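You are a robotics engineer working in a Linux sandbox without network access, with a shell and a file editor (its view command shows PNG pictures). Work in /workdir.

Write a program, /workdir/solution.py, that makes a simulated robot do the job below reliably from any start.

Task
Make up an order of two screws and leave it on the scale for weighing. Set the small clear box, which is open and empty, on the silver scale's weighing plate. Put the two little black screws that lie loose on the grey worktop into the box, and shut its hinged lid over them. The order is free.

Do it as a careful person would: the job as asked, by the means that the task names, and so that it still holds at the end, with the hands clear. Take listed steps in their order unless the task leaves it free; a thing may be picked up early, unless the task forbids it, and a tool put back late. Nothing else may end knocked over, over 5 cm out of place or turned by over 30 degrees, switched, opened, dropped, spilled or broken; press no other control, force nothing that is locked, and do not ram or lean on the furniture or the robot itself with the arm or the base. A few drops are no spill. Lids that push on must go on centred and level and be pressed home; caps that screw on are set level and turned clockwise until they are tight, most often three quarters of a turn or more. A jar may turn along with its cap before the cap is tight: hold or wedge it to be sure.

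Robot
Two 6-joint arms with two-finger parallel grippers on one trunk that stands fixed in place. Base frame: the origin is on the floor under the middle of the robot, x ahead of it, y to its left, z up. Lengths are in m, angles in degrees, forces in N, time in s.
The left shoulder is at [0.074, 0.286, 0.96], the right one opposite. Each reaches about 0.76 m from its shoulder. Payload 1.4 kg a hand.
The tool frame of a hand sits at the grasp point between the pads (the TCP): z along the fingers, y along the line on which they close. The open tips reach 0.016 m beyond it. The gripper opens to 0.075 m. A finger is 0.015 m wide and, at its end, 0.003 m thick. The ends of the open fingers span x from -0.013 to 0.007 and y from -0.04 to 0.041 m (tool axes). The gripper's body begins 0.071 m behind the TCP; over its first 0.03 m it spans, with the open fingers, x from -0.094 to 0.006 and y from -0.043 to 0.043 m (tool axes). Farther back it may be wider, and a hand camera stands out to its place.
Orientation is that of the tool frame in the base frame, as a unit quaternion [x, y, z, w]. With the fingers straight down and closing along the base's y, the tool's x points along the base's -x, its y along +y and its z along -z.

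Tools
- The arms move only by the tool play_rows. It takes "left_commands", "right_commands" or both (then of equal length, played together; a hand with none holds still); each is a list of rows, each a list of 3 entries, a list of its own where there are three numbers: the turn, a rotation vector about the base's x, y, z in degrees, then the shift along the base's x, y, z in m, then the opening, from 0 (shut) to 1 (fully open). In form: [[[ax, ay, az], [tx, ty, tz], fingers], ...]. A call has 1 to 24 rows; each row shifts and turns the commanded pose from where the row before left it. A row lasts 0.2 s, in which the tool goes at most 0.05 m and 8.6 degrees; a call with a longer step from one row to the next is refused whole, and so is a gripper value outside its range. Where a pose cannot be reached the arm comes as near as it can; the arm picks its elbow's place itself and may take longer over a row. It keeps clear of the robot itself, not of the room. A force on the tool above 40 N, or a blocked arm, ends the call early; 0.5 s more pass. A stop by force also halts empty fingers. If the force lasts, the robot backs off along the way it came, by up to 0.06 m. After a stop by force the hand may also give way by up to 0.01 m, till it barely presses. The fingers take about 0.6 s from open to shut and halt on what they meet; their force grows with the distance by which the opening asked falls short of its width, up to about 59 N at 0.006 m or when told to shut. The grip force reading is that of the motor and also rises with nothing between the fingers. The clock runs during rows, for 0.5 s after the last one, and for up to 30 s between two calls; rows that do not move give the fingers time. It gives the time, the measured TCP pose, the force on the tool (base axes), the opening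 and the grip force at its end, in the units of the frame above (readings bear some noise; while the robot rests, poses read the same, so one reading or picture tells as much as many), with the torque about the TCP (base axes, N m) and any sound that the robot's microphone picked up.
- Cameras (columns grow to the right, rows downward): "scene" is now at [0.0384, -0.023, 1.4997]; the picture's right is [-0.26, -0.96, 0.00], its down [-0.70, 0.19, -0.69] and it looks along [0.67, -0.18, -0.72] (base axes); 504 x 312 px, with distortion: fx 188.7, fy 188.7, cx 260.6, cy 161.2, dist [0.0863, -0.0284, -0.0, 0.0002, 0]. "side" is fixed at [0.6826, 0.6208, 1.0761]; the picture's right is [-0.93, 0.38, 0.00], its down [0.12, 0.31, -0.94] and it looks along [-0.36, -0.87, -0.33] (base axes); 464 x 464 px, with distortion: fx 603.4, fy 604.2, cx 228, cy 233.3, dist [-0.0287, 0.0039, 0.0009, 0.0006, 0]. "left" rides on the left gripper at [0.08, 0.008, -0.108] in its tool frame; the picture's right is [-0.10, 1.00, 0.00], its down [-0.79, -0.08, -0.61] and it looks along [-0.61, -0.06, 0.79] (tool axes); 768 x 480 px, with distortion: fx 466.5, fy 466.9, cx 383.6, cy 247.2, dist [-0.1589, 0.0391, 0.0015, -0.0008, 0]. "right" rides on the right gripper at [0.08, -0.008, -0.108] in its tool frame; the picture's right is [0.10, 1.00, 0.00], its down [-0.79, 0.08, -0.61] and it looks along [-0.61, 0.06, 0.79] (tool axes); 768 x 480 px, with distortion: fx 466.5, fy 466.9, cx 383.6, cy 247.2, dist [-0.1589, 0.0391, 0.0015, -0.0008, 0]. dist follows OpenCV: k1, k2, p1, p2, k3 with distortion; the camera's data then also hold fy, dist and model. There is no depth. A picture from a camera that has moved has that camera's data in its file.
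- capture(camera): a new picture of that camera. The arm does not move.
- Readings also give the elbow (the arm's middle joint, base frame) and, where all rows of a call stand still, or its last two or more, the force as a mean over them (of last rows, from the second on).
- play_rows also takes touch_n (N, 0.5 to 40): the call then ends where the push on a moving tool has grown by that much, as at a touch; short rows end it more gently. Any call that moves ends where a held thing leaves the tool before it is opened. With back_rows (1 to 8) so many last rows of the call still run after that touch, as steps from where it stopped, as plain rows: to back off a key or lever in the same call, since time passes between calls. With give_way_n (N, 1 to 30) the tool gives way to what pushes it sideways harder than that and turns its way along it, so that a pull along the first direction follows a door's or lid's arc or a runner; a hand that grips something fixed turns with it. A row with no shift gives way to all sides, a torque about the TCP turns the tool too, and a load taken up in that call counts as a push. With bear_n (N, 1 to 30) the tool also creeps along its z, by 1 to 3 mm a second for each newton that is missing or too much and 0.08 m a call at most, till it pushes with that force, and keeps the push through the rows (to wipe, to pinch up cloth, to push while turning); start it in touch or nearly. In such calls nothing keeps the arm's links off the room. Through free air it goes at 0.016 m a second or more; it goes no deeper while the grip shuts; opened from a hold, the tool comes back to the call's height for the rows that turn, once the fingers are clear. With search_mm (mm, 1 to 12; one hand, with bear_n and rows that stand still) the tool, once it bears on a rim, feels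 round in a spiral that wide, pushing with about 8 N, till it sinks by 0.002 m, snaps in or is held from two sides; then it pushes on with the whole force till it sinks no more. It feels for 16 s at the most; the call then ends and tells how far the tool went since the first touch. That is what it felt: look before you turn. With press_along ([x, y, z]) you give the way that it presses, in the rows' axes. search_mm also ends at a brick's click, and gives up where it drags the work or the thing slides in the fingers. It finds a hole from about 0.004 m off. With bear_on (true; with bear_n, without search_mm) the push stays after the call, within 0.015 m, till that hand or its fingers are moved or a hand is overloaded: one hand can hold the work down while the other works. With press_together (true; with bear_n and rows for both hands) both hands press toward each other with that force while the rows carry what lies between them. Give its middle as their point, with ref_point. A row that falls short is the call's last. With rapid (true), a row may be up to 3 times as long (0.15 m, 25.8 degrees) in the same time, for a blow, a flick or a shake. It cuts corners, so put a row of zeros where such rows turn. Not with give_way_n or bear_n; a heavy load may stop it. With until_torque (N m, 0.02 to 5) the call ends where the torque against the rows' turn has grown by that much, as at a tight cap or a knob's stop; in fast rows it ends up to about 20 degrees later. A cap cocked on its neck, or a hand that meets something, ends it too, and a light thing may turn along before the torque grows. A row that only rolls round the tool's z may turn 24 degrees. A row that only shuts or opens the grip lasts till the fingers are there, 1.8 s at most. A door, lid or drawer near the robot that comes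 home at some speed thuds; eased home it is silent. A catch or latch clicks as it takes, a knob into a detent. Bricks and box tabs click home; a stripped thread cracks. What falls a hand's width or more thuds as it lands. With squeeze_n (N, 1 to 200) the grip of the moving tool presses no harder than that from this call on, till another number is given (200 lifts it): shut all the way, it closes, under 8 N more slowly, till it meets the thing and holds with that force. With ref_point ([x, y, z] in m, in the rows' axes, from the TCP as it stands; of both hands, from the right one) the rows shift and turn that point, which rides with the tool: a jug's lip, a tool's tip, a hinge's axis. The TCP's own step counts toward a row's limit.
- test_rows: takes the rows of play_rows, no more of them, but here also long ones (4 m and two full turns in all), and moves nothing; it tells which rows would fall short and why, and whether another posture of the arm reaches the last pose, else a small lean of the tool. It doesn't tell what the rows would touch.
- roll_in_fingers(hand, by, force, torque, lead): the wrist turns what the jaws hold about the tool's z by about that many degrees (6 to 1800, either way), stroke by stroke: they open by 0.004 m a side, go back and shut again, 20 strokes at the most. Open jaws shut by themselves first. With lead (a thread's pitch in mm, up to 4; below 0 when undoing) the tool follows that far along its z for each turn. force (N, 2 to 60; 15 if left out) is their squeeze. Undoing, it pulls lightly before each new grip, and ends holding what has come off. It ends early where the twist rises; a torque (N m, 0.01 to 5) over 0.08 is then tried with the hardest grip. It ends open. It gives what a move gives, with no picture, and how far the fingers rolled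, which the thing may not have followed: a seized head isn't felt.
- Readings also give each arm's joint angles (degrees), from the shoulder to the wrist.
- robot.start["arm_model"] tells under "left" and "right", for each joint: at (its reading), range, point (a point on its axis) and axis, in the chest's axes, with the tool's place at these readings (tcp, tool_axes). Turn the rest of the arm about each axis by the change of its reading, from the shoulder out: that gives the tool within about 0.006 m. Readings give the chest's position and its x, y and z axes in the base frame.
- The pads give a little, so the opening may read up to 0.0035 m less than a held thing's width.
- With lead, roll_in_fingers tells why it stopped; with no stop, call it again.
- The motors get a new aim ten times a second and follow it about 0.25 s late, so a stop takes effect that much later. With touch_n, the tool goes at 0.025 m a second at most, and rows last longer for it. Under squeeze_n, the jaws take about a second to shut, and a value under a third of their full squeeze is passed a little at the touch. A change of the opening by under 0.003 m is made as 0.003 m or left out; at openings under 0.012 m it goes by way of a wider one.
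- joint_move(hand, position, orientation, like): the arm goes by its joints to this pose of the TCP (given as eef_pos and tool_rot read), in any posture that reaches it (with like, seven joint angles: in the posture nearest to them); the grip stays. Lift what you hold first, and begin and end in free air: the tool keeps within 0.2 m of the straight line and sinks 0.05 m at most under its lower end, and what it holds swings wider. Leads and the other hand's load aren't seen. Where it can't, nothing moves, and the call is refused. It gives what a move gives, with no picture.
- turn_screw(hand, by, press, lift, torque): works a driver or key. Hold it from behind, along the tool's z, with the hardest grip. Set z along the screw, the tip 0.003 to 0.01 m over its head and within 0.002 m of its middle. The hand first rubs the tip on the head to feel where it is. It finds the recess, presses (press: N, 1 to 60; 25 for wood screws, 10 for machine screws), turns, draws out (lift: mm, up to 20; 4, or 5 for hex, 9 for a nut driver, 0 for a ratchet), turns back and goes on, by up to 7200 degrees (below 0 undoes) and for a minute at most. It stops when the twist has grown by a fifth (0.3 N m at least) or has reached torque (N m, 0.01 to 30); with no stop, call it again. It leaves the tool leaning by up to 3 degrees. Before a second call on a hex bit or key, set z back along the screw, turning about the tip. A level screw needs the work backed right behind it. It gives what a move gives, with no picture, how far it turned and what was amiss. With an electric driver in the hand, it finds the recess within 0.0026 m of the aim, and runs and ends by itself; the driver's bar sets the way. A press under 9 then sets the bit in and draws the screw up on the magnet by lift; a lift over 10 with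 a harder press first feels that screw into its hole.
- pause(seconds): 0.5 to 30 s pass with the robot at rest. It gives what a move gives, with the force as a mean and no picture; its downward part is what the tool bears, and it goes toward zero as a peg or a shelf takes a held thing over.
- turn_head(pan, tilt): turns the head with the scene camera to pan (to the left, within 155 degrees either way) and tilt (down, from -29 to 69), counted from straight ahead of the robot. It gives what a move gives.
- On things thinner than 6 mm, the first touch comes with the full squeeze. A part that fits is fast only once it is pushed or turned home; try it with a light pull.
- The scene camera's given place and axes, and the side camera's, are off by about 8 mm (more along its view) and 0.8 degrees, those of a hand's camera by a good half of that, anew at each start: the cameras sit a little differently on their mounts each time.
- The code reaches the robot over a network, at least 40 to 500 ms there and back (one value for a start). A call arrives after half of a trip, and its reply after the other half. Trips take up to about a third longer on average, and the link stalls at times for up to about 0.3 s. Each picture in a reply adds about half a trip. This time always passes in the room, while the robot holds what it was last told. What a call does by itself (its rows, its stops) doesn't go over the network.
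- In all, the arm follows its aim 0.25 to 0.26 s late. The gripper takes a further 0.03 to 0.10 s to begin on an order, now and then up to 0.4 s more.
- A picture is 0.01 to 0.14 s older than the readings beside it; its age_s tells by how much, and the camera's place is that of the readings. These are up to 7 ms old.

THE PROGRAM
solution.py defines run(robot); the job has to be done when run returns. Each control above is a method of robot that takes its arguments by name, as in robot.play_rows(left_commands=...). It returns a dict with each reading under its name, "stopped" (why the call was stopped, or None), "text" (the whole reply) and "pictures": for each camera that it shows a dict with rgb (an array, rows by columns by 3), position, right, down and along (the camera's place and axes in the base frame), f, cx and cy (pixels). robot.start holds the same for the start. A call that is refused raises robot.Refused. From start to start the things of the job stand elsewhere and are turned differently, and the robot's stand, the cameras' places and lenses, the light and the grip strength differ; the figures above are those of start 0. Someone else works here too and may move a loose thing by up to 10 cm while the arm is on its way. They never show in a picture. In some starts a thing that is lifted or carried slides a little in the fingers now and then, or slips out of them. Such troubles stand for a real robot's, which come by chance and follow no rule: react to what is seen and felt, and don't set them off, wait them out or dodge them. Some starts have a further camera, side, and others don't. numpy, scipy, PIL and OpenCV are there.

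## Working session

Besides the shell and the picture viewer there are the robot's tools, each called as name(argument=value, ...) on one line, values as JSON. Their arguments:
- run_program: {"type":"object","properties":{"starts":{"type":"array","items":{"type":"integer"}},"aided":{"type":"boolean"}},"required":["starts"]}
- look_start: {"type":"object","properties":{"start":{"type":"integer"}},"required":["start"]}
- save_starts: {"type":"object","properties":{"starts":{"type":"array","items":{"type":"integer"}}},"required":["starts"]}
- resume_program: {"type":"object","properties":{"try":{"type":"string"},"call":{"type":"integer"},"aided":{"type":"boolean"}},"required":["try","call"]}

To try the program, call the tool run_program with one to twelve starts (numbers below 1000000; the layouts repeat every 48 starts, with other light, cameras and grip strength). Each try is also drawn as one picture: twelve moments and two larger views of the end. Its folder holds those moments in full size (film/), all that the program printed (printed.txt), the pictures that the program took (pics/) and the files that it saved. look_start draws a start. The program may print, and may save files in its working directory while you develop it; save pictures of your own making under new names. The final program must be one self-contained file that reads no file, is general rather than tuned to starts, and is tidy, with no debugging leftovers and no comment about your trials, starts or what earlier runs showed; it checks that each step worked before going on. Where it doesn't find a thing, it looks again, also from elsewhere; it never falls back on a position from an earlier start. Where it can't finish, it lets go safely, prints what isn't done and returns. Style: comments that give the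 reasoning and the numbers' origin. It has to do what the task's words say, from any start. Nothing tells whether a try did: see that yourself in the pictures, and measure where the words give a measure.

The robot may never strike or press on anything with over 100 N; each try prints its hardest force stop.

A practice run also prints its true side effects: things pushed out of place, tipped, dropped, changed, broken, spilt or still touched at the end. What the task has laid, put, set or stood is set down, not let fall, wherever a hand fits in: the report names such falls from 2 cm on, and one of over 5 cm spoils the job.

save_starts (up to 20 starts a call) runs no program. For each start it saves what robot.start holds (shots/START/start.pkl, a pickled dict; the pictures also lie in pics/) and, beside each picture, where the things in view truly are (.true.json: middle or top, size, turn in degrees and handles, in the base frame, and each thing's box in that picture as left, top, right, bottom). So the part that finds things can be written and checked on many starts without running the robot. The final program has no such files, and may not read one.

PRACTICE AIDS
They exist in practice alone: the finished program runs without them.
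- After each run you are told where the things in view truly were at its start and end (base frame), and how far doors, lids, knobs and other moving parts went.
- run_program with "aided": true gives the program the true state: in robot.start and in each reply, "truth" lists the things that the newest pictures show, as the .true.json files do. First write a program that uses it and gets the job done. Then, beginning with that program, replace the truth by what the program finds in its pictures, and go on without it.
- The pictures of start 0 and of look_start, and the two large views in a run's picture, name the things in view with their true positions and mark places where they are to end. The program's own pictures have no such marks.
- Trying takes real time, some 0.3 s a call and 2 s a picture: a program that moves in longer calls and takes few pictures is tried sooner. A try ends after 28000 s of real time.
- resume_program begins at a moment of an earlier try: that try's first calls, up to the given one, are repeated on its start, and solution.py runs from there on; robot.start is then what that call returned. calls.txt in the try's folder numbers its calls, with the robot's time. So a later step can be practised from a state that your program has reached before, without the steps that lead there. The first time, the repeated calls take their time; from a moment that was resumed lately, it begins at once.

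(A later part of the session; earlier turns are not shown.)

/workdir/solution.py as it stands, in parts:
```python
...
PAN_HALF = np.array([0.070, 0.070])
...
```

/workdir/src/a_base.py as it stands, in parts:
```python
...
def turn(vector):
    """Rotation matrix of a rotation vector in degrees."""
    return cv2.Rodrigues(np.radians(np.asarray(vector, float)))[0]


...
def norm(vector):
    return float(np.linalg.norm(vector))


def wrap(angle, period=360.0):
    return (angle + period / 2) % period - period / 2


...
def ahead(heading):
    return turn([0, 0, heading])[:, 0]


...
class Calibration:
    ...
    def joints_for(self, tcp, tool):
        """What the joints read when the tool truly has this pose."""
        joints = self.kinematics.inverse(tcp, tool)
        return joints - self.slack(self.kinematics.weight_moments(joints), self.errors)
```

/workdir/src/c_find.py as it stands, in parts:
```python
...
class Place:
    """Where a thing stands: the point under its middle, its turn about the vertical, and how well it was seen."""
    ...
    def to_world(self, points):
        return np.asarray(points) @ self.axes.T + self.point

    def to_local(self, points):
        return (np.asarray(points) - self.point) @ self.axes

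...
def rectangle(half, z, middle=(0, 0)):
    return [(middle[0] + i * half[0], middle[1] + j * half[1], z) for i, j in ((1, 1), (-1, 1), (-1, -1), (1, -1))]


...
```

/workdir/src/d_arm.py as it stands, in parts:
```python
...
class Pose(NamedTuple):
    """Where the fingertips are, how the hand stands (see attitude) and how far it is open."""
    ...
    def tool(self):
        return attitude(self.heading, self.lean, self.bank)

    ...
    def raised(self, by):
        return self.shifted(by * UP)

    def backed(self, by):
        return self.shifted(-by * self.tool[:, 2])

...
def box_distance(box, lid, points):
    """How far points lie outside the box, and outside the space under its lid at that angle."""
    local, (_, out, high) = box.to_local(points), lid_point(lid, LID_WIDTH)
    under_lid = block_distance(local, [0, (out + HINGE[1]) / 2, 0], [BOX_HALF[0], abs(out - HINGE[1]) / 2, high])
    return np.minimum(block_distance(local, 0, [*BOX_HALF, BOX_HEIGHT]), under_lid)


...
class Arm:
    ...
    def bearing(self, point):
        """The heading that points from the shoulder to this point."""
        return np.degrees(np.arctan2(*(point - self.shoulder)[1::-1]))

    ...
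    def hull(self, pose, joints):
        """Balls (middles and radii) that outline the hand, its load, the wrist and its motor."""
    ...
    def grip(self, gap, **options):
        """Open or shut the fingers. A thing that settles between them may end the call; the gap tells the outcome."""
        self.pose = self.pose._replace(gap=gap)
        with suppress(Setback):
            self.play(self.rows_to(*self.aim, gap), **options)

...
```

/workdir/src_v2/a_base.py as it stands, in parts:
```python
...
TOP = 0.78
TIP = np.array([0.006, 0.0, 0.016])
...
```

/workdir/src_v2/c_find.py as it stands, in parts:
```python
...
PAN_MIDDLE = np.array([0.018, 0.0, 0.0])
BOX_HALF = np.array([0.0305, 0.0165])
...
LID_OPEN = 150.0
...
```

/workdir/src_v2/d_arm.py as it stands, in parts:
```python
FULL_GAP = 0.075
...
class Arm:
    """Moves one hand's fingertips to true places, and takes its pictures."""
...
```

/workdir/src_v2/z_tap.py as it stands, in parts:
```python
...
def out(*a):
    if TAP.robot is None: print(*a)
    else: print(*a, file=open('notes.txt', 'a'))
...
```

```bash
cd /workdir; cat > src/e_plan.py <<'EOF'


# ---- Planning ----

# Each way of doing a step gets a cost. The costs only rank the ways: 1 is a mild drawback, a second carry of the box
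# is worth 7, and 25 is what a pose costs that lacks about 5 mm of room (see Arm.strain), which rules it out.
SECOND_CARRY, TOO_COSTLY = 7, 25
# The cost of each lean. Leaning gains reach and keeps the hand's body off the cabinet, but it lowers the camera: at 45
# degrees that is only 10 mm over the fingertips' level.
LEANS = {20: 0, 28: 0.1, 12: 0.1, 34: 0.4, 40: 0.9, 45: 1.6}
SCREW_LEANS = (5, 12, 20, 28, 34, 40, 45)
# How far askew the pads may meet a screw, end to end (True) or across its head; they turn it straight as they shut.
SCREW_TURNS = [(askew, True) for askew in range(-20, 21, 5)] + [(askew, False) for askew in range(-40, 41, 10)]
# Fingertips inside the box stay 3 mm over its floor. That leaves 5 mm of wall to pinch, and sets a screw down softly.
IN_BOX = BOX_FLOOR + 0.003
# Places along the box at which the fingers, opened to let a screw go, stay clear of the end walls.
DROP_SPOTS = (-0.012, -0.006, 0, 0.006, 0.012)
# What the fingers hold of the box: one wall, or its whole length.
WALL, LENGTH = 0.0018, 0.062
# To fold the lid the fingers close about a point half way between the front wall and the open lid's edge. By the time
# the lid stands upright they are 40 mm apart, and the front one has pushed the box along by 13 mm.
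FOLD_MIDDLE, FOLD_SHIFT = np.array([0.0, 0.0155, 0.0]), np.array([0.0, 0.013, 0.0])
# Rolled this far, the other fingertip is 8.5 mm up at a gap of 17 mm: low enough to press the 12 mm high lid home.
FOLD_BANK = 30


class Plan(NamedTuple):
    cost: float
    arm: Arm = None
    pose: Pose = None
    goal: object = None


def cheapest(plans, strain, limit=TOO_COSTLY):
    """The plan whose own cost and strain add up least; strains are only worked out while they can matter."""
    best = Plan(TOO_COSTLY)
    for plan in sorted(plans, key=lambda p: p.cost):
        if plan.cost >= limit:
            break
        cost = plan.cost + strain(plan, limit - plan.cost)
        if cost < limit:
            best, limit = plan._replace(cost=cost), cost
    return best


def feasible(plan, what, trouble=Stuck):
    if plan.cost >= TOO_COSTLY:
        raise trouble(f"{what} is out of reach")
    return plan


def facing(arm, point, direction):
    """Of the two headings along a line, the one that points away from the shoulder."""
    return arm.bearing(point) + wrap(direction - arm.bearing(point), 180)


def working_strain(arm, pose, *more):
    """The strain of working at a pose, and of the pose 35 mm back from which the hand looks at it."""
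    return arm.strain(pose, pose.backed(0.035), *more)


def sideways(arm, pose):
    """A mild cost for a hand that is turned away from its arm's own plane."""
    return (wrap(pose.heading - arm.bearing(pose.tip)) / 90) ** 2


def carried(pose, box, stand):
    """The pose that is to the box at its new stand what this pose is to the box."""
    return pose._replace(tip=stand.to_world(box.to_local(pose.tip)), heading=pose.heading + wrap(stand.yaw - box.yaw))


def box_grips(arm, box):
    """The ways to hold the box: cost, where the fingertips go, heading, opening, and the width held.

    Best is the middle of the front wall, then an end wall; both need the lid open. The whole length leaves the fingers
    only 6 mm a side. A grip nearer to the hand gains reach, but costs, as the box then hangs off centre.
    """
    along, across = facing(arm, box.point, box.yaw), facing(arm, box.point, box.yaw + 90)
    if arm.room.lid > LID_LAID_BACK:
        for back in (0.003, 0.022):
            yield 40 * back, box.to_world([0, -BOX_HALF[1], IN_BOX]) - back * ahead(along), along, 0.02, WALL
        for end in (-BOX_HALF[0], BOX_HALF[0]):
            yield 0.6, box.to_world([end, 0, IN_BOX]) - 0.003 * ahead(across), across, 0.02, WALL
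    for back in (0.003, 0.011, 0.018) if ahead(across) @ box.axes[:, 1] < 0 else (0.003,):
        yield 0.6 + 80 * back, box.to_world([0, 0, 0.003]) - back * ahead(across), across, FULL_GAP, LENGTH


def plan_grips(arms, box):
    """All grips on the box that an arm can reach; the goal of each is the width held."""
    plans = []
    for arm in arms:
        for (own_cost, tip, heading, gap, width), (lean, cost) in product(box_grips(arm, box), LEANS.items()):
            pose = Pose(tip, heading, lean, gap=gap)
            plans.append(Plan(own_cost + cost + sideways(arm, pose) + working_strain(arm, pose), arm, pose, width))
    return [plan for plan in plans if plan.cost < TOO_COSTLY]


def plan_carry(grips, box, stand, limit=TOO_COSTLY):
    """The best of these grips for setting the box down; the lean stays, as the box is to stay level."""
    def strain(plan, _):
        down = carried(plan.pose, box, stand)
        return sideways(plan.arm, down) + working_strain(plan.arm, down)
    return cheapest(grips, strain, limit)


def plan_drop(arm, box, gap=0.016, taken=(), spots=DROP_SPOTS):
    """Lower a screw onto the box's middle line, away from the spots that are taken; the goal is its spot."""
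    plans = []
    for along, (lean, cost) in product(spots, LEANS.items()):
        point = box.to_world([along, 0, IN_BOX])
        heading = arm.bearing(point)
        # A finger that comes down on the first screw could flick it out, and two that touch can't be counted.
        crowding = sum(6 * max(1 - abs(along - other) / 0.024, 0) ** 2 for other in taken)
        # The fingers' ends reach 11 mm forward of their corner.
        plans.append(Plan(cost + crowding, arm, Pose(point - 0.005 * ahead(heading), heading, lean, gap=gap), along))
    return cheapest(plans, lambda plan, _: working_strain(arm, plan.pose))


def slid(box):
    """Where the box stands once the fingers have pushed its lid upright."""
    return Place(*box.to_world(FOLD_SHIFT), box.yaw)


def fold_pose(level, box, gap):
    """The hand rolled about the tip of the finger at the box's front wall, lifting the one behind the lid."""
    side = np.sign(level.tool[:, 1] @ box.axes[:, 1])
    pose = level._replace(bank=side * FOLD_BANK, gap=gap)
    front = box.to_world([box.to_local(level.tip)[0], -BOX_HALF[1] - 0.001, 0])
    return pose._replace(tip=front + side * pose.tool[:, 1] * gap / 2)


def plan_fold(arms, box, limit=TOO_COSTLY):
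    """Take the box's front wall and the open lid's edge, 65 mm apart, between the fingers."""
    middle = box.to_world(FOLD_MIDDLE)
    plans = []
    for arm, (lean, cost) in product(arms, LEANS.items()):
        heading = facing(arm, middle, box.yaw)
        pose = Pose(middle - 0.002 * ahead(heading), heading, lean)
        plans.append(Plan(cost + (wrap(heading - arm.bearing(middle)) / 50) ** 2, arm, pose))

    def strain(plan, _):
        folding = fold_pose(plan.pose, slid(box), 0.045)
        return working_strain(plan.arm, plan.pose, folding, folding.raised(0.03))
    return cheapest(plans, strain, limit)


def on_pan(scale, box, margin):
    """Whether the whole box stands on the weighing plate, by that margin."""
    corners = scale.to_local(box.to_world(rectangle(BOX_HALF, 0))) - PAN_MIDDLE
    return bool((np.abs(corners[:, :2]) < PAN_HALF - margin).all())


def crowds(box, plan):
    """Whether the open box is within 6 mm of the planned hand, or between its fingertips and its camera."""
    arm, pose = plan.arm, plan.pose
    points, radii = arm.hull(pose, arm.joints_for(pose))
    sight = np.linspace(pose.tip, pose.tip + pose.tool @ (arm.calibration.given_place - TIP), 20)
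    distances = box_distance(box, LID_OPEN, np.r_[points, sight])
    return (distances - np.r_[radii, np.zeros(len(sight))]).min() < 0.006


def plan_stand(arms, scale, box, make_way=None):
    """Where on the pan the box should stand (the goal): near the middle, and so that all later steps can be reached.

    The box may come to rest some 5 mm off its aim. So it keeps 8 mm from the pan's rim, and it is tried 5 mm farther
    from the arms that are to fill it, and 5 mm nearer to a planned hand for which it has to make way.
    """
    grips, stands = plan_grips(arms, box), []
    least = min([TOO_COSTLY] + [grip.cost for grip in grips])
    for x, y in product((0.028, 0.014, 0, -0.012, -0.022, -0.03), (-0.04, -0.028, -0.014, 0, 0.014, 0.028, 0.04)):
        point = scale.to_world(PAN_MIDDLE + [x, y, 0])
        filling = np.mean([min(plan_drop(arm, Place(*point, arm.bearing(point)), spots=[0.005]).cost, 20)
                           for arm in ([make_way.arm] if make_way else arms)])
        for stand in (Place(*point, yaw) for yaw in range(0, 360, 15)):
            if on_pan(scale, stand, 0.008) and on_pan(scale, slid(stand), 0.008):
                off = norm((stand.point + slid(stand).point) / 2 - scale.to_world(PAN_MIDDLE))
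                turning = abs(wrap(stand.yaw - box.yaw)) / 200
                stands.append(Plan(least + filling + (off / 0.022) ** 2 + turning, goal=stand))

    def strain(plan, limit):
        if make_way:
            toward = make_way.pose.tip - plan.goal.point
            if crowds(Place(*plan.goal.point + 0.005 * toward / norm(toward), plan.goal.yaw), make_way):
                return TOO_COSTLY
        folding = plan_fold(arms, plan.goal, limit).cost
        # Where no single grip can turn the box far enough for its lid, a second carry on the pan will.
        if box.point[2] == TOP:
            folding = min(folding, SECOND_CARRY)
        return folding + plan_carry(grips, box, plan.goal, limit + least - folding).cost - least
    return cheapest(stands, strain)


def screw_grip(screw, heading, lean, endwise):
    """The pose in which the pads meet the screw's two ends, or else its head, with 7 mm to spare a side."""
    # The middle of the pads' outline at the screw's height lies this far ahead of the fingers' corner.
    back = np.interp(lean, (5, 20, 34, 45), (0.0053, 0.0027, 0.0008, -0.0015))
    point = screw.to_world([0 if endwise else -0.004, 0, 0])
    return Pose(point - back * ahead(heading), heading, lean, gap=0.024 if endwise else 0.02)


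def on_target(pose, grip):
    """Whether the pads would meet the screw; the more the hand leans, the narrower they are at the screw's height."""
    miss = (pose.tip - grip.tip) @ turn([0, 0, grip.heading])
    return bool((np.abs(miss) < [np.interp(grip.lean, (5, 28), (0.002, 0.0009)), 0.0025, 0.004]).all())


def plan_screw(arms, screw, misses, box=None, near=None):
    """How to take a screw, at a heading near the one given; the goal tells whether it is held end to end.

    Its flat ends can't roll out of the pads as its round head can, so the head is second best, until the ends have
    been missed a few times. The more level the fingers' ends are, the more of them meets the screw.
    """
    plans = []
    for arm, lean, (askew, endwise) in product(arms, SCREW_LEANS, SCREW_TURNS):
        base = arm.bearing(screw.point) if near is None else near
        heading = base + (askew if screw.upright else wrap(screw.yaw + askew + 90 * endwise - base, 180))
        cost = (lean / 24) ** 2 + 3 * norm(screw.point - arm.shoulder)
        cost += (askew / 14) ** 2 * (1 + lean / 20) if endwise else (askew / 25) ** 2 + 7 - 3 * min(misses, 3)
        plans.append(Plan(cost, arm, screw_grip(screw, heading, lean, endwise), endwise))

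    def strain(plan, _):
        return TOO_COSTLY if box and crowds(box, plan) else working_strain(plan.arm, plan.pose)
    return cheapest(plans, strain)
EOF
python3 - <<'EOF'
import numpy as np
# check: what lack of room gives cost 25
for s in (-0.004,-0.005,-0.006): 
    x=s/0.01; print(s, 3*(1-x)**2+30*(-x))
# middle of pads at 2.5 mm above ground with tip ~1.5 mm above
F=np.array([[6,-8],[6,16],[-5,16],[-15.7,5]],float)-[6,16]
for lean in (5,20,34,45):
    a=np.radians(lean)
    # forward = -x cos + z sin ; up = -x sin - z cos
    P=np.c_[-F[:,0]*np.cos(a)+F[:,1]*np.sin(a), -F[:,0]*np.sin(a)-F[:,1]*np.cos(a)]
    for h in (1.5,2.5):
        xs=[]
        for p,q in zip(P[:-1],P[1:]):
            if (p[1]-h)*(q[1]-h)<0: xs.append(p[0]+(q[0]-p[0])*(h-p[1])/(q[1]-p[1]))
        print(lean,h,np.round(xs,1),round(np.mean(xs),1))
EOF
```

```text
-0.004 17.88
-0.005 21.75
-0.006 25.68
5 1.5 [-0.1 11.4] 5.6
5 2.5 [-0.2 12.2] 6.0
20 1.5 [-0.5  4.1] 1.8
20 2.5 [-0.9  6.9] 3.0
34 1.5 [-1.   2.2] 0.6
34 2.5 [-1.7  3.7] 1.0
45 1.5 [-1.5  1.5] 0.0
45 2.5 [-2.5  2.5] 0.0
```

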